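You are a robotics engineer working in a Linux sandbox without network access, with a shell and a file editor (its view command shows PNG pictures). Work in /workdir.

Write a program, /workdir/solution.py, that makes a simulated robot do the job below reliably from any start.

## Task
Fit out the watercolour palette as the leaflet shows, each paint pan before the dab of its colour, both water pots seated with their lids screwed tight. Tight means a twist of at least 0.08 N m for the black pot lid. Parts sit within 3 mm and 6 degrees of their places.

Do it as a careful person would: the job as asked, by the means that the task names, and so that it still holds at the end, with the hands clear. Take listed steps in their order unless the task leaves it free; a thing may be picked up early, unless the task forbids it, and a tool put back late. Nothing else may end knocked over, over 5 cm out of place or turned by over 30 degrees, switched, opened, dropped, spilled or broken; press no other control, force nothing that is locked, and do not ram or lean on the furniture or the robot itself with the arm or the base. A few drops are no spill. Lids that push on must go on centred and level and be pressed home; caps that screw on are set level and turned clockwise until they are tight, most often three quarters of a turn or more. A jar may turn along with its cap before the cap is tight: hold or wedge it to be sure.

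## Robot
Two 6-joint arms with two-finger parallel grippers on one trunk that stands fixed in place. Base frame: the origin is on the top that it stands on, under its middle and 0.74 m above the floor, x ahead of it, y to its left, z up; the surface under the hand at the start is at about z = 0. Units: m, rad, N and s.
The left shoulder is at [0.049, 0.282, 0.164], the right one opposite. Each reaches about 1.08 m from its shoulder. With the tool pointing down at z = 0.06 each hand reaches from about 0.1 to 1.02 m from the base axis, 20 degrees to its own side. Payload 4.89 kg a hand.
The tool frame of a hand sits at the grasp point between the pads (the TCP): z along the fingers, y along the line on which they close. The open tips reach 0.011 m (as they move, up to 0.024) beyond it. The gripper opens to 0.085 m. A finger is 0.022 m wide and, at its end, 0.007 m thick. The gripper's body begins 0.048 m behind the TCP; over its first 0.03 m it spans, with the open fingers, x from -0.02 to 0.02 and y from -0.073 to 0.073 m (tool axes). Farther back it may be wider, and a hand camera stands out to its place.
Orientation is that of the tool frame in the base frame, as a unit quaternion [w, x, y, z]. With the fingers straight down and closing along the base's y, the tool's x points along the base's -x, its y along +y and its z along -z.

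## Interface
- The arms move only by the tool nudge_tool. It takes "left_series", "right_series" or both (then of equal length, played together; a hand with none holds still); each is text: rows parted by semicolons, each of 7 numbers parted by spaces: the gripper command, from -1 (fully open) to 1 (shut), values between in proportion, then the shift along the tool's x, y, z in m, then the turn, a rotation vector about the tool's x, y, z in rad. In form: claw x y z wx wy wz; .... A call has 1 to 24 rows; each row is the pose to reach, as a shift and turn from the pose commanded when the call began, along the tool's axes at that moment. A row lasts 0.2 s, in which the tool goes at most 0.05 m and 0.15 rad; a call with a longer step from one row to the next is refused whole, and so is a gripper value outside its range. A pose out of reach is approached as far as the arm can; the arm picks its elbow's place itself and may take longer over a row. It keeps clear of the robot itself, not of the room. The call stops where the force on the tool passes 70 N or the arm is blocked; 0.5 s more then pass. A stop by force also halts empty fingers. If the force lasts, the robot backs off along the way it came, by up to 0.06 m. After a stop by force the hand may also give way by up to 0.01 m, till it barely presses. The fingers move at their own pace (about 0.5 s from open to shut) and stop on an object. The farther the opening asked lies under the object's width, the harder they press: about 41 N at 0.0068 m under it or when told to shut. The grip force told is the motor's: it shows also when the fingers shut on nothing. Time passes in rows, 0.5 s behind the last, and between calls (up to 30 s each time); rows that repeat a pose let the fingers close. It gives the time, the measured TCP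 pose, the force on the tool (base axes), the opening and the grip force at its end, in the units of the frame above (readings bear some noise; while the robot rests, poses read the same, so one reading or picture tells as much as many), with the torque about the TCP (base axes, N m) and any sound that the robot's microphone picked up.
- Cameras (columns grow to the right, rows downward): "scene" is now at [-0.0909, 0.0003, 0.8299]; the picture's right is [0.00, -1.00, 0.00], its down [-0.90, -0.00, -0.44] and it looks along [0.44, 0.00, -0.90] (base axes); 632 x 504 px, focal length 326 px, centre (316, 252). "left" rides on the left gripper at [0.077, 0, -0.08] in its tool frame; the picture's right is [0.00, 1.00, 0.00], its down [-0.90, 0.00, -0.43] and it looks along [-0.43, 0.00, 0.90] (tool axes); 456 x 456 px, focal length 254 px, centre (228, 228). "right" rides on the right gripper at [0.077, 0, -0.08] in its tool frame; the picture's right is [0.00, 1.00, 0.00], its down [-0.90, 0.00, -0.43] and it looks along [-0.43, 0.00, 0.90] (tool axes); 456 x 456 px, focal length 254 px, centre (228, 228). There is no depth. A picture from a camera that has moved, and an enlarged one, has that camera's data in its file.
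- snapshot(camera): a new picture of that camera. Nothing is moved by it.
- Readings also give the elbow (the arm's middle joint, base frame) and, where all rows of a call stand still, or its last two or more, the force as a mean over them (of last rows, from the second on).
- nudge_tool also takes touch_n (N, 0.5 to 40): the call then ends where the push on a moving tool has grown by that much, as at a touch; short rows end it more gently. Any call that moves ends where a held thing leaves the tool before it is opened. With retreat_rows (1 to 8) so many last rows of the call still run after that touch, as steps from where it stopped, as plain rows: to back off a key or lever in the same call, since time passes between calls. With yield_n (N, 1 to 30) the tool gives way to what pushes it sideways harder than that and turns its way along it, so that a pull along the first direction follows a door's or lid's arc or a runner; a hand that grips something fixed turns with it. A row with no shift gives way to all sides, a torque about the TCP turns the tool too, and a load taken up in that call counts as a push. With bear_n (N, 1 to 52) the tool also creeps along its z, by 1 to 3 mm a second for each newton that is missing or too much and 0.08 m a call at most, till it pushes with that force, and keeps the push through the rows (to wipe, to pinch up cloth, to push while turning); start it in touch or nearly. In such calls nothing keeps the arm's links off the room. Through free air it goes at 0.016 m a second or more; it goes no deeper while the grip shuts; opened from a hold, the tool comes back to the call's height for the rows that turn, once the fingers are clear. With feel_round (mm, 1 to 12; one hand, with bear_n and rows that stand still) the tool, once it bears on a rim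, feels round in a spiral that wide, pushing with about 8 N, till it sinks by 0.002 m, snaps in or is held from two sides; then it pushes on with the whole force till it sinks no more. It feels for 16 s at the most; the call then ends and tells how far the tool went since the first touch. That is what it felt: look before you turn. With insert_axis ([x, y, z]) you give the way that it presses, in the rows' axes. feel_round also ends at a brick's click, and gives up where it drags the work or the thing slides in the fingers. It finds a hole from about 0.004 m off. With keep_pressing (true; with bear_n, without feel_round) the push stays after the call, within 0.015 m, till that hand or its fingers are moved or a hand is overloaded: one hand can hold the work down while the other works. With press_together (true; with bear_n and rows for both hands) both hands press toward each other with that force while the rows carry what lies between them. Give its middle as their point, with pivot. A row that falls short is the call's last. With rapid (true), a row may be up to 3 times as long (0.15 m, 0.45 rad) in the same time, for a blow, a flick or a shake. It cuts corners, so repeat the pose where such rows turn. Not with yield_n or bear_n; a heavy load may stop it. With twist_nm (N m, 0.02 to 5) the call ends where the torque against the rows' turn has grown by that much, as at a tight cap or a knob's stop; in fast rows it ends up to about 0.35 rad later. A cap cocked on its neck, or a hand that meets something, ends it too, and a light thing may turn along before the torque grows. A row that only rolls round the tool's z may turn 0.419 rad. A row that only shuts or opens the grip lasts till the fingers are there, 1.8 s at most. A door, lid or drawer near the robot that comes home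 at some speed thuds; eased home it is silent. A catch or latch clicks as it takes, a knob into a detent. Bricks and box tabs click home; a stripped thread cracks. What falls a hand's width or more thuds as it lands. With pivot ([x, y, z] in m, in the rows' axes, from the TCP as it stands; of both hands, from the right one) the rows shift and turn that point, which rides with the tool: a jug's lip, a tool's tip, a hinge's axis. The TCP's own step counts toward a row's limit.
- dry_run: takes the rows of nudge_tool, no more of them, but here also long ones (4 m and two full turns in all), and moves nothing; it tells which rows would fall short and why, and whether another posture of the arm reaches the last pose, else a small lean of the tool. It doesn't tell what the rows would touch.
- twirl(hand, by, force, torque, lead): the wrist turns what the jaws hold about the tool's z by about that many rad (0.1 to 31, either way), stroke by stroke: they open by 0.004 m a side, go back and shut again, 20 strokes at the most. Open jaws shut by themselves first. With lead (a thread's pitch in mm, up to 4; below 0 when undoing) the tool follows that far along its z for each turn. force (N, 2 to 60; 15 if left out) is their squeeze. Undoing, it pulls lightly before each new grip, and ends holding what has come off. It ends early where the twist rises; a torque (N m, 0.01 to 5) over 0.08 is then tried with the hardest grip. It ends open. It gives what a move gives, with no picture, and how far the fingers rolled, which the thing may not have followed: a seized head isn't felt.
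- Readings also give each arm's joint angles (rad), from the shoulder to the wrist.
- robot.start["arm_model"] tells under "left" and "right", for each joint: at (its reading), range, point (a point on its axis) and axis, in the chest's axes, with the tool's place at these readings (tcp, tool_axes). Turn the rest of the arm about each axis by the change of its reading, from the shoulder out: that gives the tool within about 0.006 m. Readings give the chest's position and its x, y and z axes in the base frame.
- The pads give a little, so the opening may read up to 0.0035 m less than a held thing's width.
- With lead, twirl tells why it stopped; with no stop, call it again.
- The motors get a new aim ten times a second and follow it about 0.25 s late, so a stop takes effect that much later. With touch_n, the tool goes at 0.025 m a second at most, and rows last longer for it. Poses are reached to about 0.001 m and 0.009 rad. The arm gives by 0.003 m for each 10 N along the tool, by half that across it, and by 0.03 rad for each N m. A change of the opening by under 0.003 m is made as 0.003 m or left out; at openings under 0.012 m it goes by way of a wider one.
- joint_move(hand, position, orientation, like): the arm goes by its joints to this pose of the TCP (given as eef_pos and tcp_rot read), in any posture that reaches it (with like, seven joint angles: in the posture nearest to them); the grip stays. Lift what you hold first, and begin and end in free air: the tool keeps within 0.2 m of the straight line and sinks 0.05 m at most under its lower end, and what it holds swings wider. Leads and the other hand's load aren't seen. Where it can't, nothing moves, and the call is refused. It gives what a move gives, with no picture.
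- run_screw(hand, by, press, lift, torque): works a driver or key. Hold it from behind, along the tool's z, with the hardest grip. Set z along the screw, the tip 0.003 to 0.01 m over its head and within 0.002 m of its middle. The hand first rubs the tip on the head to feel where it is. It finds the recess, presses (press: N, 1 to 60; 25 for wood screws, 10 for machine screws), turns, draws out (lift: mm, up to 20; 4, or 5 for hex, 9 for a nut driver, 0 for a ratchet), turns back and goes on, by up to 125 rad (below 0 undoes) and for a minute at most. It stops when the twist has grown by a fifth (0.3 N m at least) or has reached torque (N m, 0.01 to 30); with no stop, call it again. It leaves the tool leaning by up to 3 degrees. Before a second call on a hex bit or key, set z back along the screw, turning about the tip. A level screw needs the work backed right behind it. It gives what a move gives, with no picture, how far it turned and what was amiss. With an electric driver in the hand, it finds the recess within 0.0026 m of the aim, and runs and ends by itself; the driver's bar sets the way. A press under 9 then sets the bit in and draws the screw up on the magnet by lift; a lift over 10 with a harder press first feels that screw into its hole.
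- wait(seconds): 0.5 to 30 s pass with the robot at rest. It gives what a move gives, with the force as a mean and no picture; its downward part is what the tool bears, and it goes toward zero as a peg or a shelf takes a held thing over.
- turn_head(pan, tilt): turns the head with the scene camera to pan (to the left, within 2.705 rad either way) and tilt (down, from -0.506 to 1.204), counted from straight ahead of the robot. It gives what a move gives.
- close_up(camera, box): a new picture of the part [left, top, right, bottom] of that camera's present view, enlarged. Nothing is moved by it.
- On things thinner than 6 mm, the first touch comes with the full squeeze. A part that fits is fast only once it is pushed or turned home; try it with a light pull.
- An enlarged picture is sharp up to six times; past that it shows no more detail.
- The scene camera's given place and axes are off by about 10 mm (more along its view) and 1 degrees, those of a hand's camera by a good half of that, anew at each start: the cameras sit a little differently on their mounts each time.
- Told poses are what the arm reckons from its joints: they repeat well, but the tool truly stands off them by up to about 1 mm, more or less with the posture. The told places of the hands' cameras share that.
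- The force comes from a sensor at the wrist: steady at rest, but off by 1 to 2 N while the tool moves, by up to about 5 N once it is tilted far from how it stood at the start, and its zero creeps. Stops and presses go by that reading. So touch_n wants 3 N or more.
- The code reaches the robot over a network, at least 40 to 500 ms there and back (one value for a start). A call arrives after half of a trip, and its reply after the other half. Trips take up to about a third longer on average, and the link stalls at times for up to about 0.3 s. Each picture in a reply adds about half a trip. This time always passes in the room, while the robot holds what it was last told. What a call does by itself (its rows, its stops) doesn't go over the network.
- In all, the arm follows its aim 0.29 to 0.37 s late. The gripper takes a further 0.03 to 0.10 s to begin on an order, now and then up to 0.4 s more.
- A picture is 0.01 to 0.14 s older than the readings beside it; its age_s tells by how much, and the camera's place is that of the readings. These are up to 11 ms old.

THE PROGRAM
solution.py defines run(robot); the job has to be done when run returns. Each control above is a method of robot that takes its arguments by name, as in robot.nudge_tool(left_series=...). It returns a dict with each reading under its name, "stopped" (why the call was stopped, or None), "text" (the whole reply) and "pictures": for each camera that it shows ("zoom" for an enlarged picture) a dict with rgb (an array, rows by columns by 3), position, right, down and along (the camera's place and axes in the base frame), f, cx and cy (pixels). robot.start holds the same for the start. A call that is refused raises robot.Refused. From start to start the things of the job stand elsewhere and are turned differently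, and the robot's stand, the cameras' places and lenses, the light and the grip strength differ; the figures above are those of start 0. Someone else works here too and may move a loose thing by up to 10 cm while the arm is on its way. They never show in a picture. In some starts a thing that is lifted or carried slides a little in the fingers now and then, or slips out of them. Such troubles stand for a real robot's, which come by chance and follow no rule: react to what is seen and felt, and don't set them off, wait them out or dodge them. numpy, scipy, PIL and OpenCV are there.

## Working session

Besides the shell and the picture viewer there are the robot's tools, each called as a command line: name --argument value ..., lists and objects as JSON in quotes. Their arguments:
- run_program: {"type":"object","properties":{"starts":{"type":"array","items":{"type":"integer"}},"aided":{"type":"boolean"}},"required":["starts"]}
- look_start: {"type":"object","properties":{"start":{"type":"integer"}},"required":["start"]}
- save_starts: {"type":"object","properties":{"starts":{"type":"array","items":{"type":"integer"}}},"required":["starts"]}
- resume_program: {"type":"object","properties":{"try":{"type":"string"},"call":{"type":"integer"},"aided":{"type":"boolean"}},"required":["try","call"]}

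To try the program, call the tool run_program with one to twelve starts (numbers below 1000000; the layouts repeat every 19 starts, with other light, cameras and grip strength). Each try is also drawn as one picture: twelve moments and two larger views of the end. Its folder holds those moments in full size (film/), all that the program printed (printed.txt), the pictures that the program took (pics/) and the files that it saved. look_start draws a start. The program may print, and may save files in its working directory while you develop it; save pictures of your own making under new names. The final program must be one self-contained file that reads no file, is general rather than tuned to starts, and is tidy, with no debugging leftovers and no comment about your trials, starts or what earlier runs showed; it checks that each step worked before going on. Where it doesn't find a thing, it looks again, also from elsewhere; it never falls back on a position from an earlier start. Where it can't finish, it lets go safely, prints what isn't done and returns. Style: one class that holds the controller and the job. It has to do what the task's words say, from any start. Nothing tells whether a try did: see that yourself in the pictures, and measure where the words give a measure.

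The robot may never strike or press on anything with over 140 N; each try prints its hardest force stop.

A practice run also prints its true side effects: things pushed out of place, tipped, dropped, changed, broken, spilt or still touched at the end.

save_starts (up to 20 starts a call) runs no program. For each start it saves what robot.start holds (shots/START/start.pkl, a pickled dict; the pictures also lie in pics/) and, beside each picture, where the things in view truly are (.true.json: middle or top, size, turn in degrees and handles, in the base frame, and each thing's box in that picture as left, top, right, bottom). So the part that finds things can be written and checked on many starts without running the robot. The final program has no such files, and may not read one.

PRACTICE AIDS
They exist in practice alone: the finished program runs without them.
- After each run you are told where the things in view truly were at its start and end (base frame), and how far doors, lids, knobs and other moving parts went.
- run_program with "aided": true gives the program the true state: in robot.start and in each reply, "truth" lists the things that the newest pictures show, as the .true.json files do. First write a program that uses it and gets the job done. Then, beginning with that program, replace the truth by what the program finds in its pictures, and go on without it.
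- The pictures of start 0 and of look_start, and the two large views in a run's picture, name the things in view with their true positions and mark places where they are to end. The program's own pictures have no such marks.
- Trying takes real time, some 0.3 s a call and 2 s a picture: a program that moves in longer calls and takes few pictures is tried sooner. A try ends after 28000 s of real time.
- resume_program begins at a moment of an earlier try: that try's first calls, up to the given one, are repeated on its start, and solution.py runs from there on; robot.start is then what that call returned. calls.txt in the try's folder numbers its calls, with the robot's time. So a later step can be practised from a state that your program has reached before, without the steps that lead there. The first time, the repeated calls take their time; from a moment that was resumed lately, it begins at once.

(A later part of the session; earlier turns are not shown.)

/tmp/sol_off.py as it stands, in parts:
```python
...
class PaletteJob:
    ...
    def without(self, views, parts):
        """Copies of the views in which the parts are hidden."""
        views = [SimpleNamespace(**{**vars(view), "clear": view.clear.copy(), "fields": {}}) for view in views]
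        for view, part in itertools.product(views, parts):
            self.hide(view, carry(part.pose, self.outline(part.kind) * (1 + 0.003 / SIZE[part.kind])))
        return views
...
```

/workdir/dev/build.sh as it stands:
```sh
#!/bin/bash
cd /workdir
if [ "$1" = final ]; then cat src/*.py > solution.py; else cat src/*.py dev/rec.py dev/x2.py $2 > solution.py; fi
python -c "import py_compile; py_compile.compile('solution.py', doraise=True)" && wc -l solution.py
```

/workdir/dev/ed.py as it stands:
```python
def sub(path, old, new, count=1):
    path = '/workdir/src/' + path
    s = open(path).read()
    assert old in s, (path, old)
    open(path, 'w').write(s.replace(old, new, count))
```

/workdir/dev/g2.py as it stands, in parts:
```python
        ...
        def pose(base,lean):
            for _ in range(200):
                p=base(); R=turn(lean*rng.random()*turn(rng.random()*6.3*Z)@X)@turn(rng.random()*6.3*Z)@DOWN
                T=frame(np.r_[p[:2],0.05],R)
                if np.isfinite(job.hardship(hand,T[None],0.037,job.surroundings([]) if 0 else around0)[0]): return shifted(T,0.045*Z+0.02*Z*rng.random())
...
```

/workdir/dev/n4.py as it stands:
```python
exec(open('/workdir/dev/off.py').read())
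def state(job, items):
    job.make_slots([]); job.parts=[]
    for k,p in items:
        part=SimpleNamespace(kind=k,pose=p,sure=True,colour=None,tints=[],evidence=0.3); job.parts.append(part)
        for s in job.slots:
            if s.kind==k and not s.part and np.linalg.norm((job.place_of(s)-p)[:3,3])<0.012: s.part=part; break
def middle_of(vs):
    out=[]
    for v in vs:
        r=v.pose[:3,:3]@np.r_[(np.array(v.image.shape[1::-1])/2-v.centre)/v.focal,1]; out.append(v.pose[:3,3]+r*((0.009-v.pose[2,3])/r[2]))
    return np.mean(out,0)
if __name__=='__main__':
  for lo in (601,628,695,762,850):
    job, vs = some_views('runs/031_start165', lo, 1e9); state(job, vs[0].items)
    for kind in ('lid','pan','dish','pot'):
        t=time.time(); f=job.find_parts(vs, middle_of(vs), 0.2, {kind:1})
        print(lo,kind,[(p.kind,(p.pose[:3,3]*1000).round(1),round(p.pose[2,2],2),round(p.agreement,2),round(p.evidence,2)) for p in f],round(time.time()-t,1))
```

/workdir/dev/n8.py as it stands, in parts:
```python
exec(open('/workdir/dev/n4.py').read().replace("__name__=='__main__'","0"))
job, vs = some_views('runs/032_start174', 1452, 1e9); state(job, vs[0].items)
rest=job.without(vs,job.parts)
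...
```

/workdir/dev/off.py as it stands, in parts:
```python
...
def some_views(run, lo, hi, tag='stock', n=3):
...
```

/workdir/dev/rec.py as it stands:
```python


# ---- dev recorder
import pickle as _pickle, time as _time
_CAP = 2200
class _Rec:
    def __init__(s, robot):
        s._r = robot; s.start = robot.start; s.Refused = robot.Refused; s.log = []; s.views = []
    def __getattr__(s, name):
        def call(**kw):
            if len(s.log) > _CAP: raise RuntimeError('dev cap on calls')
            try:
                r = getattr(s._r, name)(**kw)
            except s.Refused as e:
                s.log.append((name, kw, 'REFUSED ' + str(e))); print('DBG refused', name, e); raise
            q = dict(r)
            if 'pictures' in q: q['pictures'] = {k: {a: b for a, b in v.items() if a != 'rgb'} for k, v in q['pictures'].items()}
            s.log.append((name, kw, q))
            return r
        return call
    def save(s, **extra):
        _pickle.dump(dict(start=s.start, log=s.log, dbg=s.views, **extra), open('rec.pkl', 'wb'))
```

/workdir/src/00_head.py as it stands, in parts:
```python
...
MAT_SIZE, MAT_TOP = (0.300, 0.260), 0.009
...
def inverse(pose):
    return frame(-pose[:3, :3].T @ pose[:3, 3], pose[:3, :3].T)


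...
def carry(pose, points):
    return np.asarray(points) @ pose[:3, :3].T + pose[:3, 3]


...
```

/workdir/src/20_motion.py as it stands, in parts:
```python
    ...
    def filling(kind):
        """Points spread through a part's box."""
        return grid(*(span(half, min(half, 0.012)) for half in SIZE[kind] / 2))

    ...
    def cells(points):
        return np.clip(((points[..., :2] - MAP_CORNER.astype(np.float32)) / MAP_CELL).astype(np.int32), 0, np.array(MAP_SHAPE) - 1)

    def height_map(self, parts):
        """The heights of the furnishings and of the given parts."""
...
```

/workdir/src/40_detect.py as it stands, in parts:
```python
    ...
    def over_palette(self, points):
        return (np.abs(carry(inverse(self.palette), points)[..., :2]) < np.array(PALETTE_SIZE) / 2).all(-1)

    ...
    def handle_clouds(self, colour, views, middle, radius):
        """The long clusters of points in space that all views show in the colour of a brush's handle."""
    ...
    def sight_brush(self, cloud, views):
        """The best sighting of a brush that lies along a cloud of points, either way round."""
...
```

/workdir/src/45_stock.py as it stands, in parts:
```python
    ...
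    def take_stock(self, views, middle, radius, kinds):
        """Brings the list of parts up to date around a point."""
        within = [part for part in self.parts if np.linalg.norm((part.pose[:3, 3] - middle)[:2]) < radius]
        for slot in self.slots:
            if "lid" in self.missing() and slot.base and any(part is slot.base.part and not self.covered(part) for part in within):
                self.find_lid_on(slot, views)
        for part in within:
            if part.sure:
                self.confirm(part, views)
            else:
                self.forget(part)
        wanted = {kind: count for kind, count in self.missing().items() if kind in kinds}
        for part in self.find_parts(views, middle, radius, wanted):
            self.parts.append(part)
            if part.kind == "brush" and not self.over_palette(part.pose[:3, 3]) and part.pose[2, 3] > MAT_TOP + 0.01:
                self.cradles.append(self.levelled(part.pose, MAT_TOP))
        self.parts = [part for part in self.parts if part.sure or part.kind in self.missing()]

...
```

```bash
cd /workdir; export OMP_NUM_THREADS=1 OPENBLAS_NUM_THREADS=1; cat > dev/n10.py <<'E'
exec(open('/workdir/dev/n4.py').read().replace("__name__=='__main__'","0"))
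job, vs = some_views('runs/032_start174', 1452, 1e9); state(job, vs[0].items)
print('cradles',[ (c[:3,3]*1000).round() for c in job.cradles]); print('palette',job.palette)
rest=job.without(vs,job.parts)
for cloud in job.handle_clouds('red',rest,middle_of(vs),0.19):
    s=job.sight_brush(cloud,rest); print(s.pose, s.agreement)
    g=job.height_map([]); pts=carry(s.pose,0.6*job.filling('brush')); c=job.cells(pts)
    hr=pts[:,2]-g[c[:,0],c[:,1]]; k=hr.argmin(); print(hr.min(), pts[k], g[c[k,0],c[k,1]], carry(inverse(job.palette),pts[k]))
E
python dev/n10.py; grep -n "INJECT\|brush" runs/032_start174/log.txt | head -60
```

```text
cradles [array([ 213., -310.,    9.]), array([ 263., -325.,    9.]), array([ 336., -111.,    9.])]
palette [[-1.      0.0096  0.      0.3567]
 [-0.0096 -1.      0.      0.0223]
 [ 0.      0.      1.      0.02  ]
 [ 0.      0.      0.      1.    ]]
[[-0.0231  0.9997 -0.0056  0.3364]
 [-0.9715 -0.0238 -0.2359 -0.1182]
 [-0.2359  0.      0.9718  0.0189]
 [ 0.      0.      0.      1.    ]] 0.9538612
-0.01476251948445644 [ 0.3323 -0.1384  0.0102] 0.025 [ 0.026   0.1604 -0.0098]
74:  449 #277 INJECT pan at [343.43 371.59  89.37] row 10
138:  766 #475 INJECT lid at [245.7  -78.09  89.96] row 8
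145:  811 #508 INJECT lid at [ 266.13 -152.06   99.21] row 2
380: 2754 #1410 PLAN red brush try 1 brush@[ 213 -310   23] tilt 0 right cost 0.13 w 0.012 lean 14/14 
382: 2769 #1419 INJECT brush at [367.25 -40.86  82.4 ] row 8
386: 2797 #1443 STOCK [0.4  0.03 0.01] r0.19 views 3 cpu 1 gone [] new 1 ['brush@[ 336 -111   20] tilt 15 ag 0.92 ev 0.28'] missing {}
387: 2797 #1443 PLAN red brush try 2 brush@[ 336 -111   20] tilt 15 right cost 0.05 w 0.012 lean 5/10 
389: 2815 #1452 INJECT brush at [ 335.92 -112.45   96.26] row 1
393: 2842 #1477 STOCK [ 0.35 -0.09  0.01] r0.19 views 3 cpu 2 gone [] new 0 [] missing {'brush': np.int64(1)}
395: 2866 #1498 STOCK [ 0.35 -0.09  0.01] r0.20 views 3 cpu 2 gone [] new 0 [] missing {'brush': np.int64(1)}
396: 2892 #1521 STOCK [0.35 0.29 0.01] r0.22 views 3 cpu 1 gone [] new 0 [] missing {'brush': np.int64(1)}
397: 2921 #1545 STOCK [ 0.33 -0.32  0.01] r0.22 views 3 cpu 1 gone [] new 0 [] missing {'brush': np.int64(1)}
399: 2947 #1566 STOCK [0.36 0.02 0.01] r0.20 views 3 cpu 2 gone [] new 0 [] missing {'brush': np.int64(1)}
401: 2975 #1589 STOCK [0.22 0.5  0.01] r0.20 views 3 cpu 1 gone [] new 0 [] missing {'brush': np.int64(1)}
403: 2998 #1610 STOCK [0.22 0.2  0.01] r0.20 views 3 cpu 1 gone [] new 0 [] missing {'brush': np.int64(1)}
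405: 3025 #1633 STOCK [ 0.22 -0.2   0.01] r0.20 views 3 cpu 2 gone [] new 0 [] missing {'brush': np.int64(1)}
408: 3049 #1654 STOCK [ 0.22 -0.5   0.01] r0.20 views 3 cpu 1 gone [] new 0 [] missing {'brush': np.int64(1)}
413: 3074 #1677 STOCK [0.48 0.5  0.01] r0.20 views 3 cpu 1 gone [] new 0 [] missing {'brush': np.int64(1)}
418: 3099 #1699 STOCK [0.48 0.2  0.01] r0.20 views 3 cpu 1 gone [] new 0 [] missing {'brush': np.int64(1)}
423: 3128 #1723 STOCK [ 0.48 -0.2   0.01] r0.20 views 3 cpu 2 gone [] new 0 [] missing {'brush': np.int64(1)}
432: 3145 #1737 STOCK [ 0.48 -0.5   0.01] r0.20 views 2 cpu 1 gone [] new 0 [] missing {'brush': np.int64(1)}
433: 3145 #1737 PLAN blue brush try 1 brush@[ 262 -325   23] tilt 1 right cost 0.13 w 0.012 lean 14/14 
442: 3196 #1767 INJECT dish at [ 486.59 -395.24   88.21] row 2
459: 3281 #1824 INJECT dish at [ 348.66 -292.08   88.31] row 6
516: 3741 #2064 STOCK [ 0.35 -0.23  0.01] r0.13 views 3 cpu 2 gone [] new 1 ['lid@[ 349 -230   16] tilt 177 ag 0.89 ev 0.27'] missing {'brush': np.int64(1)}
529: 3847 #2125 STOCK [ 0.2  -0.06  0.01] r0.13 views 3 cpu 2 gone [] new 0 [] missing {'brush': np.int64(1)}
532: 3874 #2146 STOCK [ 0.2  -0.06  0.01] r0.13 views 3 cpu 1 gone [] new 0 [] missing {'brush': np.int64(1)}
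535: 3901 #2167 STOCK [ 0.2  -0.06  0.01] r0.13 views 3 cpu 2 gone [] new 0 [] missing {'brush': np.int64(1)}
538: 3929 #2188 STOCK [ 0.2  -0.06  0.01] r0.13 views 3 cpu 1 gone [] new 0 [] missing {'brush': np.int64(1)}
```

```bash
cd /workdir; export OMP_NUM_THREADS=1 OPENBLAS_NUM_THREADS=1; cat > /tmp/e.py <<'E'
exec(open('/workdir/dev/ed.py').read())
sub('45_stock.py','''            if part.kind == "brush" and not self.over_palette(part.pose[:3, 3]) and part.pose[2, 3] > MAT_TOP + 0.01:
''','''            aloft = part.pose[2, 3] > MAT_TOP + 0.01 and abs(part.pose[2, 0]) < 0.07
            if part.kind == "brush" and aloft and not self.over_palette(part.pose[:3, 3]):
''')
E
python /tmp/e.py; grep -h "STOCK.*brush@" runs/0[23][0-9]_*/log.txt | grep -o "brush@\[[^]]*\] tilt [0-9]*" | awk '{print $(NF-2), $NF}' | sort | uniq -c | sort -k2,2 -k3,3n | head -40
sed -i 's/state(job, vs\[0\].items)$/state(job, vs[0].items); job.cradles=job.cradles[:2]/' dev/n8.py; python dev/n8.py
```

```text
      2 10] 0
      2 13] 0
      1 14] 0
      1 15] 1
      2 16] 0
      2 18] 0
      3 19] 1
      2 19] 2
      1 20] 15
      1 21] 9
      1 22] 0
      2 22] 6
      1 22] 10
      3 23] 0
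      1 23] 4
      1 23] 8
      2 24] 0
      1 24] 12
      2 24] 14
      2 25] 9
      1 26] 1
      2 26] 6
      1 27] 0
      2 27] 7
      2 27] 10
      4 28] 6
      1 29] 8
      2 32] 2
      2 33] 2
      6 34] 0
      1 34] 1
      1 34] 8
      1 35] 0
      1 7] 1
[ 0.3364 -0.1182  0.0189] 0.9538612 0.32944772 True [] [0.0022]
[('brush', array([ 0.3364, -0.1182,  0.0189]), np.float32(0.9538612))]
```

```bash
cd /workdir; grep -h "PLAN.*brush try 1 " runs/0[23][0-9]_*/log.txt | grep -o "brush@\[[^]]*\] tilt [0-9]*" | awk '{print $(NF-2), $NF}' | sort | uniq -c; cat src/10_vision.py
```

```text
      1 15] 1
     13 22] 0
      2 22] 1
    119 23] 0
      7 23] 1
      1 23] 2
      2 24] 0
      1 24] 2
      1 27] 10
    # ----------------------------------------------------------------- pictures

    @staticmethod
    def told_camera(picture):
        axes = np.array([picture["right"], picture["down"], picture["along"]]).T
        return frame(picture["position"], Rotation.from_matrix(axes).as_matrix())

    @staticmethod
    def project(view, points):
        local = (points - view.pose[:3, 3]) @ view.pose[:3, :3]
        return local[..., :2] / np.maximum(local[..., 2:], 1e-3) * view.focal + view.centre

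    @staticmethod
    def joined(images, axis):
        """Joins images, evening out their exposures."""
        gains = [1.0]
        for before, after in zip(images, images[1:]):
            gains.append(gains[-1] * np.median((before.take(-1, axis) + 1) / (after.take(0, axis) + 1)))
        return np.concatenate([image * np.float32(gain / np.mean(gains)) for image, gain in zip(images, gains)], axis)

    def make_view(self, camera, pictures):
        """One view from rows of pictures that adjoin each other."""
        first = pictures[0][0]
        rows = [self.joined([picture["rgb"].astype(np.float32) for picture in row], 1) for row in pictures]
        rgb = self.joined(rows, 0)
        told = self.told_camera(first)
        view = SimpleNamespace(
            camera=camera, told=told, pose=told @ self.correction[camera], focal=first["f"],
            centre=np.array([first["cx"], first["cy"]]) - 0.5, fields={},
            image=cv2.GaussianBlur(rgb, (0, 0), 0.7), clear=np.ones(rgb.shape[:2], np.float32))
        if camera != "scene":
            view.tool = told @ self.mount[camera]
            view.opening = self.reading[f"{camera}_gripper_width"]
        return view

    def photo(self, camera, points=None, tiles=1):
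        """A picture of the whole view, or an enlarged one (tiles by tiles) of the given points."""
        if points is None:
            reply = self.robot.snapshot(camera=camera)
            return self.make_view(camera, [[reply["pictures"][camera]]])
        whole = self.robot.start["pictures"][camera]
        told = self.told_camera(whole) if camera == "scene" else self.aim[camera] @ inverse(self.mount[camera])
        if camera == "scene":
            told = self.head_camera
        lens = SimpleNamespace(pose=told @ self.correction[camera], focal=whole["f"], centre=(whole["cx"], whole["cy"]))
        full = np.array(whole["rgb"].shape[1::-1])
        pixels = np.clip(self.project(lens, points), 0, full)
        share = np.clip((np.ptp(pixels, axis=0) / full).max() / tiles, 1 / 6, 1 / tiles)
        size = (full * share).astype(int)
        corner = np.clip((pixels.min(0) + pixels.max(0) - size * tiles) / 2, 0, full - size * tiles).astype(int)
        boxes = [[np.r_[corner + size * (i, j), corner + size * (i + 1, j + 1)].tolist() for i in range(tiles)] for j in range(tiles)]
        return self.make_view(camera, [[self.robot.close_up(camera=camera, box=box)["pictures"]["zoom"] for box in row] for row in boxes])

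    def hide(self, view, points):
        """Marks the outline of a solid that stands in the way as not to be looked at."""
        hull = cv2.convexHull(np.clip(self.project(view, points), -2e4, 2e4).astype(np.int32))
        cv2.fillConvexPoly(view.clear, hull, 0)

    def hide_fingers(self, view):
        half, tip = view.opening / 2, self.tip_length(view.opening)
        for side in (-1, 1):
            pad = grid([-0.012, 0.012], [half - 0.001, half + 0.009], [tip + 0.001, tip - 0.035])
            links = np.vstack([grid([-0.015, 0.015], [half - 0.001, half + 0.016], [tip - 0.03]),
                               grid([-0.02, 0.02], [half - 0.003, half + 0.036], [tip - 0.05]),
                               grid([-0.02, 0.02], [0.008, 0.075], [-0.06])])
            for solid in (pad, links):
                self.hide(view, carry(view.tool, solid * (1, side, 1)))
        self.hide(view, carry(view.tool, grid([-0.022, 0.022], [-0.07, 0.07], [-0.053, -0.07])))
        return view

    # -------------------------------------------------------------- edge models

    def edges_in_sight(self, view, edges):
        """The edges that face the camera, with their pixels and their directions in the picture."""
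        rays = unit(view.pose[:3, 3] - edges[:, :3])
        facing = np.maximum((rays * edges[:, 6:9]).sum(1), (rays * edges[:, 9:12]).sum(1))
        endwise = np.abs((rays * edges[:, 3:6]).sum(1))
        keep = ((facing > 0.12) | (edges[:, 15] > 0)) & (endwise < 0.97)
        edges = edges[keep]
        edges[:, :3] += unit(np.cross(edges[:, 3:6], rays[keep])) * edges[:, 15:]
        pixels = self.project(view, edges[:, :3])
        return edges, pixels, unit(self.project(view, edges[:, :3] + 1e-3 * edges[:, 3:6]) - pixels)

    def match(self, view, model, pose, reach):
        """Looks across each model edge for the picture's edge within reach.

        Returns the model's points, the normals of the planes through the camera and
        the edges found, and how distinct these edges are, from 0 to 1.
        """
        edges, pixels, along = self.edges_in_sight(view, posed(model, pose))
        if len(edges):
            seen = sample(view.clear, pixels[None])[0] > 0.99
            edges, pixels, along = edges[seen], pixels[seen], along[seen]
        if not len(edges):
            return np.zeros((0, 3)), np.zeros((0, 3)), np.zeros(0)
        across = np.c_[-along[:, 1], along[:, 0]]
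        scale = view.focal / np.linalg.norm(edges[:, :3] - view.pose[:3, 3], axis=1)
        radius = np.maximum(reach * scale, 1.0)
        offsets = span(np.ceil(radius.max()) + 2, 0.5)
        ruler = pixels[:, None] + across[:, None] * offsets[:, None]
        sideways = (along * np.clip(0.0004 * scale, 0.8, 3)[:, None])[:, None]
        profile = sum(sample(view.image, ruler + k * sideways) for k in (-1, 0, 1)) / 3
        usable = sample(view.clear, ruler) > 0.99
        change = profile[:, 4:] - profile[:, :-4]
        steepness = np.linalg.norm(change, axis=2)
        contrast = steepness / (profile[:, 2:-2].mean(2) + 25) * (usable[:, 4:] & usable[:, :-4])

        brighter = np.sign(((self.project(view, edges[:, :3] + 1e-3 * edges[:, 12:15]) - pixels) * across).sum(1).round(6))
        brighter[edges[:, 8] < 0.5] = 0
        contrast[brighter[:, None] * change.sum(2) < 0] = 0

        offsets, contrast = offsets[3:-3], contrast[:, 1:-1]
        peak = (steepness[:, 1:-1] >= steepness[:, :-2]) & (steepness[:, 1:-1] > steepness[:, 2:])
        nearness = np.exp(-(offsets / radius[:, None]) ** 2) * (np.abs(offsets) <= radius[:, None] + 0.25)
        distinct = peak * contrast ** 2 / (contrast ** 2 + 0.07 ** 2)
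        rows, best = np.arange(len(edges)), (distinct * contrast ** 0.25 * nearness).argmax(1)
        before, at, after = (steepness[rows, best + k] for k in range(3))
        found = offsets[best] + np.clip(0.25 * (before - after) / np.minimum(before - 2 * at + after, -1e-6), -0.25, 0.25)
        rays = np.c_[(pixels + across * found[:, None] - view.centre) / view.focal, np.ones(len(edges))]
        planes = unit(np.cross(rays, np.c_[along, np.zeros(len(edges))])) @ view.pose[:3, :3].T
        return edges[:, :3], planes, distinct[rows, best] * (nearness[rows, best] > 0)

    def fit(self, model, pose, views, reaches, leeway, axes=np.eye(3)):
        """Draws a model onto the edges in the views.

        Leeway tells how far it may be expected to shift along and turn about the axes.
        """
        start, stiffness = pose, (0.0005 / np.array(leeway, float)) ** 2
        for reach in reaches:
            matches = [self.match(view, model, pose, reach) for view in views]
            points, planes, weights = (np.concatenate(part) for part in zip(*matches))
            levels = np.concatenate([found[1] @ view.pose[:3, 3] for view, found in zip(views, matches)])
            local = carry(inverse(pose), points)
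            for _ in range(3):
                arms = local @ pose[:3, :3].T
                misses = ((arms + pose[:3, 3]) * planes).sum(1) - levels
                slopes = np.c_[planes @ axes, np.cross(arms, planes) @ axes]
                weighted = slopes.T * weights / (1 + (misses / (0.35 * reach)) ** 2)
                strayed = np.r_[(pose[:3, 3] - start[:3, 3]) @ axes, turn_vector(pose[:3, :3] @ start[:3, :3].T) @ axes]
                step = -np.linalg.solve(weighted @ slopes + np.diag(stiffness), weighted @ misses + stiffness * strayed)
                pose = frame(pose[:3, 3] + axes @ step[:3], turn(axes @ step[3:]) @ pose[:3, :3])
        return pose

    def support(self, model, pose, views, reach=0.0006):
        """For each model point in sight, how well the pictures bear it out, from 0 to 1."""
        return np.concatenate([self.match(view, model, pose, reach)[2] for view in views])

    def agreement(self, model, pose, views, reach=0.0006):
        support = self.support(model, pose, views, reach)
        return support.sum() / max(len(support), 25)

    @staticmethod
    def edge_field(view, blur):
        """The edges of a picture as vectors at twice their angle, spread by some pixels."""
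        blur = round(2 * blur + 0.5) / 2
        if blur not in view.fields:
            level = view.image.mean(2, keepdims=True) + 25
            dx, dy = (cv2.Sobel(view.image, -1, k, 1 - k, scale=0.25) / level for k in (1, 0))
            xx, yy, xy = (dx * dx).sum(2), (dy * dy).sum(2), (dx * dy).sum(2)
            field = np.dstack([xx - yy, 2 * xy]) * (view.clear / (xx + yy + 0.12 ** 2))[..., None]
            view.fields[blur] = cv2.GaussianBlur(field, (0, 0), blur)
        return view.fields[blur]

    def search(self, model, poses, shifts, views, blur):
        """Tries a model at each of the poses with each of the shifts.

        Returns the poses with their best shifts, the best of them first.
        """
        found = []
        for pose in poses:
            edges, total, count = posed(model, pose), np.zeros(len(shifts)), 1
            for view in views:
                seen, _, along = self.edges_in_sight(view, edges)
                if len(seen):
                    field = self.edge_field(view, blur * view.focal / np.linalg.norm(pose[:3, 3] - view.pose[:3, 3]))
                    axes = view.pose[:3, :3].astype(np.float32)
                    local = (shifts.astype(np.float32) @ axes)[:, None] + (seen[:, :3] - view.pose[:3, 3]).astype(np.float32) @ axes
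                    pixels = local[..., :2] * (view.focal / local[..., 2:]) + view.centre.astype(np.float32)
                    wanted = np.c_[along[:, 1] ** 2 - along[:, 0] ** 2, -2 * along[:, 0] * along[:, 1]]
                    total += sample(field, pixels).reshape(len(shifts), -1) @ wanted.ravel().astype(np.float32)
                    count += len(seen)
            found.append((total.max() / np.sqrt(count), shifted(pose, shifts[total.argmax()])))
        return [pose for _, pose in sorted(found, key=lambda entry: -entry[0])]

    def find_flat(self, name, middle, extent, yaws, views, pitch=0.05):
        """Where a thing may stand level on the table within an extent around the middle.

        Returns a pose with its score for each square of a grid, the best first.
        """
        model, guesses = self.models[name], [frame(middle, turn(yaw * Z)) for yaw in yaws]
        shifts = grid(span(0.48 * pitch, 0.008), span(0.48 * pitch, 0.008), [0])
        rough = [self.search(model[::3], guesses, square + shifts, views, 0.005)[0]
                 for square in grid(span(extent[0], pitch), span(extent[1], pitch), [0])]
        poses = [self.fit(model, pose, views, (0.012, 0.008, 0.005, 0.003), LEVEL) for pose in rough]
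        return sorted(((pose, self.agreement(model, pose, views, 0.002)) for pose in poses), key=lambda entry: -entry[1])

    def without(self, views, parts):
        """Copies of the views in which the parts are hidden."""
        views = [SimpleNamespace(**{**vars(view), "clear": view.clear.copy(), "fields": {}}) for view in views]
        for view, part in itertools.product(views, parts):
            self.hide(view, carry(part.pose, self.outline(part.kind) * (1 + 0.003 / SIZE[part.kind])))
        return views
```

```bash
cd /workdir; sed -i 's/^_P = .*/_P = dict(pan=0.05, pot=0.15, lid=0.6, brush=0.6, dish=0.15)/' dev/inj.py; dev/build.sh dev dev/inj.py
```

```text
1983 solution.py
```

run_program --starts '[178,179,180,181,182,183]' --aided true

```text
start 178: the program ran to its end; ended at 1010 s after 759 calls; force stops 0; side effects: none; picture: runs/033_start178/film.png
truly, at the start (base frame, m): studio palette middle [0.306, -0.025, 0.018], turned -13.0 degrees; yellow paint pan middle [0.334, 0.377, 0.017], turned -79.0 degrees; orange paint pan middle [0.476, 0.24, 0.017], turned 122.0 degrees; red paint pan middle [0.476, 0.34, 0.017], turned 70.0 degrees; pink paint pan middle [0.482, 0.154, 0.011], turned -91.0 degrees; purple paint pan middle [0.345, 0.316, 0.017], turned -70.0 degrees; blue paint pan middle [0.315, 0.229, 0.017], turned -67.0 degrees; teal paint pan middle [0.45, 0.431, 0.014], turned 16.0 degrees; green paint pan middle [0.405, 0.345, 0.017], turned -88.0 degrees; beige paint pan middle [0.195, 0.306, 0.014], turned -52.0 degrees; brown paint pan middle [0.397, 0.424, 0.017], turned 77.0 degrees; grey paint pan middle [0.281, 0.419, 0.017], turned 106.0 degrees; black paint pan middle [0.4, 0.201, 0.017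], turned -119.0 degrees; square water pot middle [0.399, -0.35, 0.028], turned 15.0 degrees; white mixing dish middle [0.481, -0.417, 0.018], turned -40.0 degrees; square water pot middle [0.46, -0.329, 0.028], turned 74.0 degrees
truly, at the end (base frame, m): studio palette middle [0.304, -0.024, 0.018], turned -12.0 degrees; yellow paint pan middle [0.194, 0.074, 0.023], turned 168.0 degrees; orange paint pan middle [0.226, 0.066, 0.023], turned 168.0 degrees; red paint pan middle [0.259, 0.059, 0.023], turned -12.0 degrees; pink paint pan middle [0.291, 0.052, 0.023], turned -13.0 degrees; purple paint pan middle [0.323, 0.045, 0.023], turned -12.0 degrees; blue paint pan middle [0.355, 0.038, 0.023], turned -12.0 degrees; teal paint pan middle [0.182, 0.015, 0.023], turned -12.0 degrees; green paint pan middle [0.214, 0.008, 0.023], turned 168.0 degrees; beige paint pan middle [0.246, 0.001, 0.023], turned -12.0 degrees; brown paint pan middle [0.278, -0.006, 0.023], turned -13.0 degrees; grey paint pan middle [0.311, -0.013, 0.023], turned 168.0 degrees; black paint pan middle [0.343, -0.02, 0.023], turned 167.0 degrees; square water pot middle [0.414, -0.044, 0.03], turned -13.0 degrees; white mixing dish middle [0.331, -0.104, 0.024], turned 14.0 degrees; square water pot middle [0.429, 0.024, 0.03], turned 167.0 degrees
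inject lid
inject lid
inject brush
inject dish
tries [2, 2, 2, 2, 2, 2, 2, 2, 3, 2, 3, 2, 2, 2, 4, 2, 3, 2, 2, 2]
The palette is fitted out.
cpu 64

start 179: the program ran to its end; ended at 1362 s after 1022 calls; force stops 0; side effects: none; picture: runs/033_start179/film.png
truly, at the start (base frame, m): studio palette middle [0.328, -0.011, 0.018], turned 176.0 degrees; yellow paint pan middle [0.322, 0.368, 0.017], turned -8.0 degrees; orange paint pan middle [0.417, 0.203, 0.017], turned 89.0 degrees; red paint pan middle [0.507, 0.311, 0.013], turned -32.0 degrees; pink paint pan middle [0.4, 0.425, 0.017], turned 141.0 degrees; purple paint pan middle [0.321, 0.422, 0.017], turned 101.0 degrees; teal paint pan middle [0.52, 0.269, 0.011], turned -32.0 degrees; green paint pan middle [0.19, 0.229, 0.014], turned 43.0 degrees; beige paint pan middle [0.295, 0.201, 0.017], turned 55.0 degrees; grey paint pan middle [0.392, 0.333, 0.017], turned -123.0 degrees; black paint pan middle [0.272, 0.254, 0.017], turned 93.0 degrees; square water pot middle [0.243, -0.193, 0.028], turned -100.0 degrees; white mixing dish middle [0.39, -0.185, 0.018], turned -180.0 degrees; square water pot middle [0.204, -0.399, 0.028], turned -77.0 degrees; white mixing dish middle [0.356, -0.353, 0.018], turned -176.0 degrees; red watercolour brush middle [0.201, -0.288, 0.023], turned -87.0 degrees
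truly, at the end (base frame, m): studio palette middle [0.327, -0.009, 0.018], turned 176.0 degrees; yellow paint pan middle [0.45, -0.09, 0.023], turned -4.0 degrees; orange paint pan middle [0.417, -0.088, 0.023], turned -4.0 degrees; red paint pan middle [0.384, -0.086, 0.023], turned -4.0 degrees; pink paint pan middle [0.351, -0.083, 0.023], turned 176.0 degrees; purple paint pan middle [0.318, -0.081, 0.023], turned -4.0 degrees; blue paint pan middle [0.285, -0.079, 0.023], turned 176.0 degrees; teal paint pan middle [0.453, -0.03, 0.023], turned 176.0 degrees; green paint pan middle [0.421, -0.028, 0.023], turned -4.0 degrees; beige paint pan middle [0.388, -0.026, 0.023], turned -4.0 degrees; brown paint pan middle [0.355, -0.023, 0.023], turned 176.0 degrees; grey paint pan middle [0.322, -0.021, 0.023], turned 176.0 degrees; black paint pan middle [0.289, -0.019, 0.023], turned 176.0 degrees; square water pot middle [0.21, -0.076, 0.03], turned -94.0 degrees; white mixing dish middle [0.288, 0.066, 0.024], turned -154.0 degrees; square water pot middle [0.215, -0.006, 0.03], turned 175.0 degrees
inject pan
inject pan
inject lid
inject brush
inject brush
tries [7, 4, 2, 2, 2, 3, 2, 3, 2, 3, 2, 2, 2, 2, 3, 2, 4, 2, 2, 2]
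The palette is fitted out.
cpu 83

start 180: the program ran to its end; ended at 1412 s after 988 calls; force stops 0; side effects: none; picture: runs/033_start180/film.png
truly, at the start (base frame, m): studio palette middle [0.32, -0.029, 0.018], turned 167.0 degrees; yellow paint pan middle [0.265, 0.275, 0.017], turned -174.0 degrees; orange paint pan middle [0.389, 0.306, 0.017], turned -13.0 degrees; red paint pan middle [0.436, 0.359, 0.017], turned 173.0 degrees; pink paint pan middle [0.232, 0.198, 0.017], turned 139.0 degrees; purple paint pan middle [0.223, 0.383, 0.017], turned 78.0 degrees; blue paint pan middle [0.194, 0.325, 0.014], turned 128.0 degrees; teal paint pan middle [0.366, 0.172, 0.017], turned -47.0 degrees; green paint pan middle [0.396, 0.431, 0.014], turned 164.0 degrees; beige paint pan middle [0.324, 0.303, 0.017], turned -106.0 degrees; brown paint pan middle [0.281, 0.41, 0.017], turned -159.0 degrees; grey paint pan middle [0.451, 0.148, 0.008], turned -87.0 degrees; black paint pan middle [0.295, 0.368, 0.017], turned 88.0 degrees; square water pot middle [0.427, -0.381, 0.028], turned 111.0 degrees; white mixing dish middle [0.317, -0.255, 0.018], turned -102.0 degrees; square water pot middle [0.206, -0.214, 0.028], turned 8.0 degrees
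truly, at the end (base frame, m): studio palette middle [0.32, -0.029, 0.018], turned 167.0 degrees; yellow paint pan middle [0.429, -0.128, 0.023], turned 167.0 degrees; orange paint pan middle [0.397, -0.12, 0.023], turned -12.0 degrees; red paint pan middle [0.365, -0.113, 0.023], turned 167.0 degrees; pink paint pan middle [0.332, -0.106, 0.023], turned 167.0 degrees; purple paint pan middle [0.3, -0.099, 0.023], turned -12.0 degrees; blue paint pan middle [0.268, -0.091, 0.023], turned 167.0 degrees; teal paint pan middle [0.442, -0.069, 0.023], turned -13.0 degrees; green paint pan middle [0.41, -0.062, 0.023], turned 167.0 degrees; beige paint pan middle [0.378, -0.055, 0.023], turned 167.0 degrees; brown paint pan middle [0.346, -0.048, 0.023], turned 167.0 degrees; grey paint pan middle [0.313, -0.04, 0.023], turned -13.0 degrees; black paint pan middle [0.281, -0.033, 0.023], turned -13.0 degrees; square water pot middle [0.21, -0.009, 0.03], turned 166.0 degrees; white mixing dish middle [0.293, 0.051, 0.024], turned -88.0 degrees; square water pot middle [0.194, -0.077, 0.03], turned -14.0 degrees
inject pot
inject lid
inject lid
inject brush
inject brush
tries [2, 2, 2, 2, 3, 3, 2, 2, 2, 3, 2, 2, 2, 3, 3, 4, 3, 3, 4, 2]
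The palette is fitted out.
cpu 83

start 181: the program ran to its end; ended at 1102 s after 840 calls; force stops 0; side effects: none; picture: runs/033_start181/film.png
truly, at the start (base frame, m): studio palette middle [0.318, 0.085, 0.018], turned -90.0 degrees; yellow paint pan middle [0.226, 0.47, 0.017], turned -173.0 degrees; orange paint pan middle [0.346, 0.502, 0.017], turned -22.0 degrees; red paint pan middle [0.369, 0.45, 0.017], turned -128.0 degrees; pink paint pan middle [0.272, 0.283, 0.017], turned -115.0 degrees; blue paint pan middle [0.318, 0.336, 0.017], turned 75.0 degrees; teal paint pan middle [0.413, 0.432, 0.017], turned -175.0 degrees; green paint pan middle [0.354, 0.284, 0.017], turned -141.0 degrees; beige paint pan middle [0.433, 0.387, 0.017], turned 4.0 degrees; brown paint pan middle [0.421, 0.533, 0.017], turned 44.0 degrees; grey paint pan middle [0.407, 0.321, 0.017], turned 126.0 degrees; black paint pan middle [0.503, 0.384, 0.013], turned -28.0 degrees; square water pot middle [0.438, -0.187, 0.028], turned -149.0 degrees; white mixing dish middle [0.453, -0.36, 0.017], turned 4.0 degrees; square water pot middle [0.394, -0.252, 0.028], turned -149.0 degrees; white mixing dish middle [0.333, -0.31, 0.018], turned -88.0 degrees
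truly, at the end (base frame, m): studio palette middle [0.318, 0.085, 0.018], turned -90.0 degrees; yellow paint pan middle [0.39, 0.213, 0.023], turned 90.0 degrees; orange paint pan middle [0.389, 0.18, 0.023], turned -90.0 degrees; red paint pan middle [0.39, 0.147, 0.023], turned 90.0 degrees; pink paint pan middle [0.389, 0.114, 0.023], turned 90.0 degrees; purple paint pan middle [0.389, 0.081, 0.023], turned -90.0 degrees; blue paint pan middle [0.389, 0.048, 0.023], turned -90.0 degrees; teal paint pan middle [0.33, 0.213, 0.023], turned 90.0 degrees; green paint pan middle [0.33, 0.18, 0.023], turned 90.0 degrees; beige paint pan middle [0.329, 0.147, 0.023], turned -90.0 degrees; brown paint pan middle [0.329, 0.114, 0.023], turned -90.0 degrees; grey paint pan middle [0.329, 0.081, 0.023], turned 90.0 degrees; black paint pan middle [0.329, 0.048, 0.023], turned -90.0 degrees; square water pot middle [0.392, -0.027, 0.03], turned 180.0 degrees; white mixing dish middle [0.246, -0.025, 0.024], turned 158.0 degrees; square water pot middle [0.322, -0.027, 0.03], turned 179.0 degrees
inject pot
inject brush
inject brush
tries [3, 2, 2, 2, 2, 3, 2, 2, 2, 2, 2, 2, 2, 3, 2, 2, 3, 3, 2, 3]
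The palette is fitted out.
cpu 81

start 182: the program ran to its end; ended at 2640 s after 1920 calls; force stops 0; side effects: none; picture: runs/033_start182/film.png
truly, at the start (base frame, m): studio palette middle [0.256, -0.023, 0.018], turned -87.0 degrees; yellow paint pan middle [0.455, 0.409, 0.017], turned 35.0 degrees; orange paint pan middle [0.432, 0.161, 0.015], turned 36.0 degrees; red paint pan middle [0.451, 0.243, 0.017], turned 168.0 degrees; pink paint pan middle [0.292, 0.216, 0.017], turned 59.0 degrees; purple paint pan middle [0.231, 0.325, 0.017], turned 110.0 degrees; teal paint pan middle [0.515, 0.309, 0.013], turned -126.0 degrees; green paint pan middle [0.383, 0.437, 0.013], turned -138.0 degrees; beige paint pan middle [0.401, 0.341, 0.017], turned 86.0 degrees; brown paint pan middle [0.316, 0.167, 0.017], turned 88.0 degrees; grey paint pan middle [0.35, 0.359, 0.017], turned 149.0 degrees; black paint pan middle [0.281, 0.36, 0.017], turned -41.0 degrees; square water pot middle [0.477, -0.228, 0.028], turned 87.0 degrees; white mixing dish middle [0.505, -0.392, 0.018], turned 35.0 degrees; square water pot middle [0.447, -0.303, 0.028], turned 64.0 degrees; white mixing dish middle [0.36, -0.443, 0.018], turned 33.0 degrees
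truly, at the end (base frame, m): studio palette middle [0.255, -0.024, 0.018], turned -87.0 degrees; yellow paint pan middle [0.322, 0.108, 0.023], turned -87.0 degrees; orange paint pan middle [0.323, 0.075, 0.023], turned -87.0 degrees; red paint pan middle [0.325, 0.042, 0.023], turned 93.0 degrees; pink paint pan middle [0.326, 0.009, 0.023], turned -87.0 degrees; purple paint pan middle [0.327, -0.024, 0.023], turned 93.0 degrees; blue paint pan middle [0.329, -0.057, 0.023], turned -87.0 degrees; teal paint pan middle [0.262, 0.105, 0.023], turned 93.0 degrees; green paint pan middle [0.263, 0.072, 0.023], turned 92.0 degrees; beige paint pan middle [0.265, 0.039, 0.023], turned -88.0 degrees; brown paint pan middle [0.266, 0.006, 0.023], turned 93.0 degrees; grey paint pan middle [0.268, -0.027, 0.023], turned 92.0 degrees; black paint pan middle [0.269, -0.06, 0.023], turned -88.0 degrees; square water pot middle [0.334, -0.132, 0.03], turned 92.0 degrees; white mixing dish middle [0.189, -0.136, 0.024], turned 102.0 degrees; square water pot middle [0.264, -0.135, 0.03], turned 3.0 degrees
inject pan
inject pot
inject brush
tries [2, 2, 2, 3, 3, 3, 5, 2, 2, 2, 2, 2, 2, 3, 2, 2, 24, 24, 2, 3]
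tries [0, 0, 0, 0, 0, 0, 0, 0, 0, 0, 0, 0, 0, 0, 0, 0, 24, 24, 0, 0]
tries [0, 0, 0, 0, 0, 0, 0, 0, 0, 0, 0, 0, 0, 0, 0, 0, 24, 4, 0, 0]
Not done: red brush.
cpu 201

start 183: the program ran to its end; ended at 1079 s after 883 calls; force stops 0; side effects: none; picture: runs/033_start183/film.png
truly, at the start (base frame, m): studio palette middle [0.318, -0.015, 0.018], turned -90.0 degrees; yellow paint pan middle [0.387, 0.297, 0.017], turned 73.0 degrees; orange paint pan middle [0.467, 0.166, 0.017], turned -31.0 degrees; red paint pan middle [0.207, 0.259, 0.017], turned -83.0 degrees; pink paint pan middle [0.237, 0.165, 0.015], turned -159.0 degrees; purple paint pan middle [0.418, 0.432, 0.014], turned -34.0 degrees; teal paint pan middle [0.312, 0.307, 0.017], turned -151.0 degrees; green paint pan middle [0.283, 0.257, 0.017], turned 84.0 degrees; beige paint pan middle [0.453, 0.327, 0.017], turned -7.0 degrees; brown paint pan middle [0.36, 0.18, 0.017], turned -44.0 degrees; grey paint pan middle [0.311, 0.39, 0.017], turned 3.0 degrees; square water pot middle [0.442, -0.35, 0.028], turned -47.0 degrees; white mixing dish middle [0.474, -0.431, 0.018], turned 12.0 degrees; square water pot middle [0.189, -0.204, 0.024], turned 103.0 degrees; white mixing dish middle [0.34, -0.445, 0.018], turned -91.0 degrees; red watercolour brush middle [0.238, -0.319, 0.023], turned -92.0 degrees
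truly, at the end (base frame, m): studio palette middle [0.318, -0.015, 0.018], turned -90.0 degrees; yellow paint pan middle [0.39, 0.113, 0.023], turned -90.0 degrees; orange paint pan middle [0.39, 0.08, 0.023], turned -90.0 degrees; red paint pan middle [0.39, 0.047, 0.023], turned -90.0 degrees; pink paint pan middle [0.39, 0.014, 0.023], turned -90.0 degrees; purple paint pan middle [0.39, -0.019, 0.023], turned -90.0 degrees; blue paint pan middle [0.39, -0.053, 0.023], turned 90.0 degrees; teal paint pan middle [0.331, 0.112, 0.023], turned 90.0 degrees; green paint pan middle [0.33, 0.08, 0.023], turned 90.0 degrees; beige paint pan middle [0.331, 0.047, 0.023], turned -90.0 degrees; brown paint pan middle [0.33, 0.014, 0.023], turned -90.0 degrees; grey paint pan middle [0.33, -0.02, 0.023], turned -90.0 degrees; black paint pan middle [0.33, -0.052, 0.023], turned -90.0 degrees; square water pot middle [0.322, -0.127, 0.03], turned -1.0 degrees; white mixing dish middle [0.247, -0.125, 0.024], turned 76.0 degrees; square water pot middle [0.392, -0.127, 0.03], turned 89.0 degrees
inject brush
inject brush
inject dish
inject dish
tries [2, 2, 2, 3, 2, 2, 2, 2, 2, 2, 2, 6, 2, 2, 2, 2, 4, 2, 3, 3]
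The palette is fitted out.
cpu 76
```

```bash
cd /workdir; export OMP_NUM_THREADS=1 OPENBLAS_NUM_THREADS=1; python dev/chk.py runs/033_* 2>&1 | tail -30; grep -n "brush" runs/033_start182/log.txt | head -70
```

```text
178: 1156 #673 PLAN red brush try 1 brush@[ 243 -321   23] tilt 1 right cost 0.13 w 0.012 lean 14/14 
180: 1170 #682 INJECT brush at [ 258.51 -320.32   88.44] row 1
184: 1196 #706 STOCK [ 0.24 -0.25  0.01] r0.19 views 3 cpu 1 gone [] new 0 [] missing {'brush': np.int64(1)}
186: 1218 #727 STOCK [ 0.24 -0.25  0.01] r0.20 views 3 cpu 2 gone [] new 1 ['brush@[ 277 -320   24] tilt 8 ag 0.69 ev 0.16'] missing {'brush': np.int64(1)}
187: 1246 #750 STOCK [0.35 0.29 0.01] r0.22 views 3 cpu 2 gone [] new 0 [] missing {'brush': np.int64(1)}
188: 1275 #774 STOCK [ 0.36 -0.33  0.01] r0.22 views 3 cpu 2 gone ['brush@[ 277 -320   24] tilt 8'] new 1 ['brush@[ 283 -324   29] tilt 5 ag 0.79 ev 0.15'] missing {'brush': np.int64(1)}
190: 1302 #795 STOCK [ 0.26 -0.02  0.01] r0.20 views 3 cpu 2 gone [] new 0 [] missing {'brush': np.int64(1)}
192: 1329 #818 STOCK [0.22 0.5  0.01] r0.20 views 3 cpu 1 gone [] new 0 [] missing {'brush': np.int64(1)}
194: 1352 #839 STOCK [0.22 0.2  0.01] r0.20 views 3 cpu 2 gone [] new 0 [] missing {'brush': np.int64(1)}
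196: 1379 #862 STOCK [ 0.22 -0.2   0.01] r0.20 views 3 cpu 2 gone ['brush@[ 283 -324   29] tilt 5'] new 0 [] missing {'brush': np.int64(1)}
199: 1403 #883 STOCK [ 0.22 -0.5   0.01] r0.20 views 3 cpu 2 gone [] new 0 [] missing {'brush': np.int64(1)}
204: 1429 #906 STOCK [0.48 0.5  0.01] r0.20 views 3 cpu 1 gone [] new 0 [] missing {'brush': np.int64(1)}
209: 1451 #927 STOCK [0.48 0.2  0.01] r0.20 views 3 cpu 1 gone [] new 0 [] missing {'brush': np.int64(1)}
214: 1480 #951 STOCK [ 0.48 -0.2   0.01] r0.20 views 3 cpu 1 gone [] new 0 [] missing {'brush': np.int64(1)}
222: 1496 #965 STOCK [ 0.48 -0.5   0.01] r0.20 views 2 cpu 1 gone [] new 0 [] missing {'brush': np.int64(1)}
223: 1496 #965 PLAN blue brush try 1 brush@[ 293 -335   23] tilt 0 right cost 0.04 w 0.012 lean 0/0 
226: 1533 #994 STOCK [ 0.29 -0.34  0.01] r0.19 views 3 cpu 1 gone [] new 1 ['brush@[ 276 -321   15] tilt 0 ag 0.98 ev 0.41'] missing {}
251: 1664 #1089 STOCK [ 0.26 -0.02  0.01] r0.20 views 3 cpu 2 gone [] new 0 [] missing {'brush': np.int64(1)}
252: 1690 #1112 STOCK [0.35 0.29 0.01] r0.22 views 3 cpu 2 gone [] new 0 [] missing {'brush': np.int64(1)}
253: 1720 #1136 STOCK [ 0.36 -0.33  0.01] r0.22 views 3 cpu 2 gone [] new 0 [] missing {'brush': np.int64(1)}
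255: 1746 #1157 STOCK [ 0.25 -0.02  0.01] r0.20 views 3 cpu 2 gone [] new 0 [] missing {'brush': np.int64(1)}
257: 1775 #1181 STOCK [0.22 0.5  0.01] r0.20 views 3 cpu 1 gone [] new 0 [] missing {'brush': np.int64(1)}
259: 1801 #1203 STOCK [0.22 0.2  0.01] r0.20 views 3 cpu 2 gone [] new 0 [] missing {'brush': np.int64(1)}
261: 1829 #1226 STOCK [ 0.22 -0.2   0.01] r0.20 views 3 cpu 3 gone [] new 0 [] missing {'brush': np.int64(1)}
267: 1853 #1247 STOCK [ 0.22 -0.5   0.01] r0.20 views 3 cpu 2 gone [] new 0 [] missing {'brush': np.int64(1)}
271: 1879 #1270 STOCK [0.48 0.5  0.01] r0.20 views 3 cpu 1 gone [] new 0 [] missing {'brush': np.int64(1)}
275: 1904 #1292 STOCK [0.48 0.2  0.01] r0.20 views 3 cpu 2 gone [] new 0 [] missing {'brush': np.int64(1)}
278: 1933 #1315 STOCK [ 0.48 -0.2   0.01] r0.20 views 3 cpu 2 gone [] new 0 [] missing {'brush': np.int64(1)}
283: 1959 #1336 STOCK [ 0.48 -0.5   0.01] r0.20 views 3 cpu 1 gone [] new 0 [] missing {'brush': np.int64(1)}
284: 1959 #1336 PLAN red brush try 1 brush@[ 276 -321   16] tilt 1 NONE
287: 1983 #1358 PLAN red brush try 4 brush@[ 276 -321   15] tilt 0 NONE
291: 2006 #1379 PLAN red brush try 7 brush@[ 276 -321   15] tilt 0 NONE
296: 2027 #1400 PLAN red brush try 10 brush@[ 276 -320   15] tilt 0 NONE
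299: 2050 #1421 PLAN red brush try 13 brush@[ 276 -321   16] tilt 0 NONE
305: 2075 #1442 PLAN red brush try 16 brush@[ 276 -321   15] tilt 0 NONE
308: 2098 #1463 PLAN red brush try 19 brush@[ 276 -321   15] tilt 0 NONE
311: 2120 #1484 PLAN red brush try 22 brush@[ 276 -321   15] tilt 0 NONE
318: 2187 #1547 STOCK [ 0.26 -0.02  0.01] r0.20 views 3 cpu 2 gone [] new 0 [] missing {'brush': np.int64(1)}
319: 2214 #1570 STOCK [0.35 0.29 0.01] r0.22 views 3 cpu 1 gone [] new 0 [] missing {'brush': np.int64(1)}
320: 2242 #1593 STOCK [ 0.36 -0.33  0.01] r0.22 views 3 cpu 1 gone [] new 1 ['brush@[ 292 -337   36] tilt 1 ag 0.74 ev 0.18'] missing {'brush': np.int64(1)}
322: 2266 #1614 STOCK [ 0.25 -0.02  0.01] r0.20 views 3 cpu 2 gone [] new 0 [] missing {'brush': np.int64(1)}
324: 2293 #1637 STOCK [0.22 0.5  0.01] r0.20 views 3 cpu 1 gone [] new 0 [] missing {'brush': np.int64(1)}
326: 2318 #1658 STOCK [0.22 0.2  0.01] r0.20 views 3 cpu 2 gone [] new 0 [] missing {'brush': np.int64(1)}
329: 2346 #1681 STOCK [ 0.22 -0.2   0.01] r0.20 views 3 cpu 1 gone ['brush@[ 292 -337   36] tilt 1'] new 1 ['brush@[ 293 -335   23] tilt 1 ag 0.90 ev 0.34'] missing {}
330: 2346 #1681 PLAN red brush try 1 brush@[ 276 -321   15] tilt 0 NONE
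333: 2368 #1702 PLAN red brush try 4 brush@[ 276 -321   16] tilt 0 NONE
336: 2390 #1723 PLAN blue brush try 1 brush@[ 293 -335   23] tilt 0 right cost 0.44 w 0.012 lean 29/11 STAGE [ 0.39 -0.33  0.02] tilt 17
339: 2416 #1735 PLAN blue brush try 2 brush@[ 293 -335   23] tilt 1 right cost 0.42 w 0.012 lean 33/32 
345: 2437 #1749 PLAN blue brush try 3 brush@[164  39  34] tilt 1 right cost 0.01 w 0.012 lean 1/0 
352: 2472 #1771 PLAN red brush try 7 brush@[ 276 -321   16] tilt 0 NONE
356: 2494 #1792 PLAN red brush try 10 brush@[ 277 -321   15] tilt 0 NONE
361: 2515 #1813 PLAN red brush try 13 brush@[ 277 -320   16] tilt 0 NONE
364: 2538 #1834 PLAN red brush try 16 brush@[ 277 -321   15] tilt 0 NONE
369: 2562 #1855 PLAN red brush try 19 brush@[ 277 -321   16] tilt 0 NONE
372: 2586 #1876 PLAN red brush try 22 brush@[ 276 -321   15] tilt 0 NONE
```

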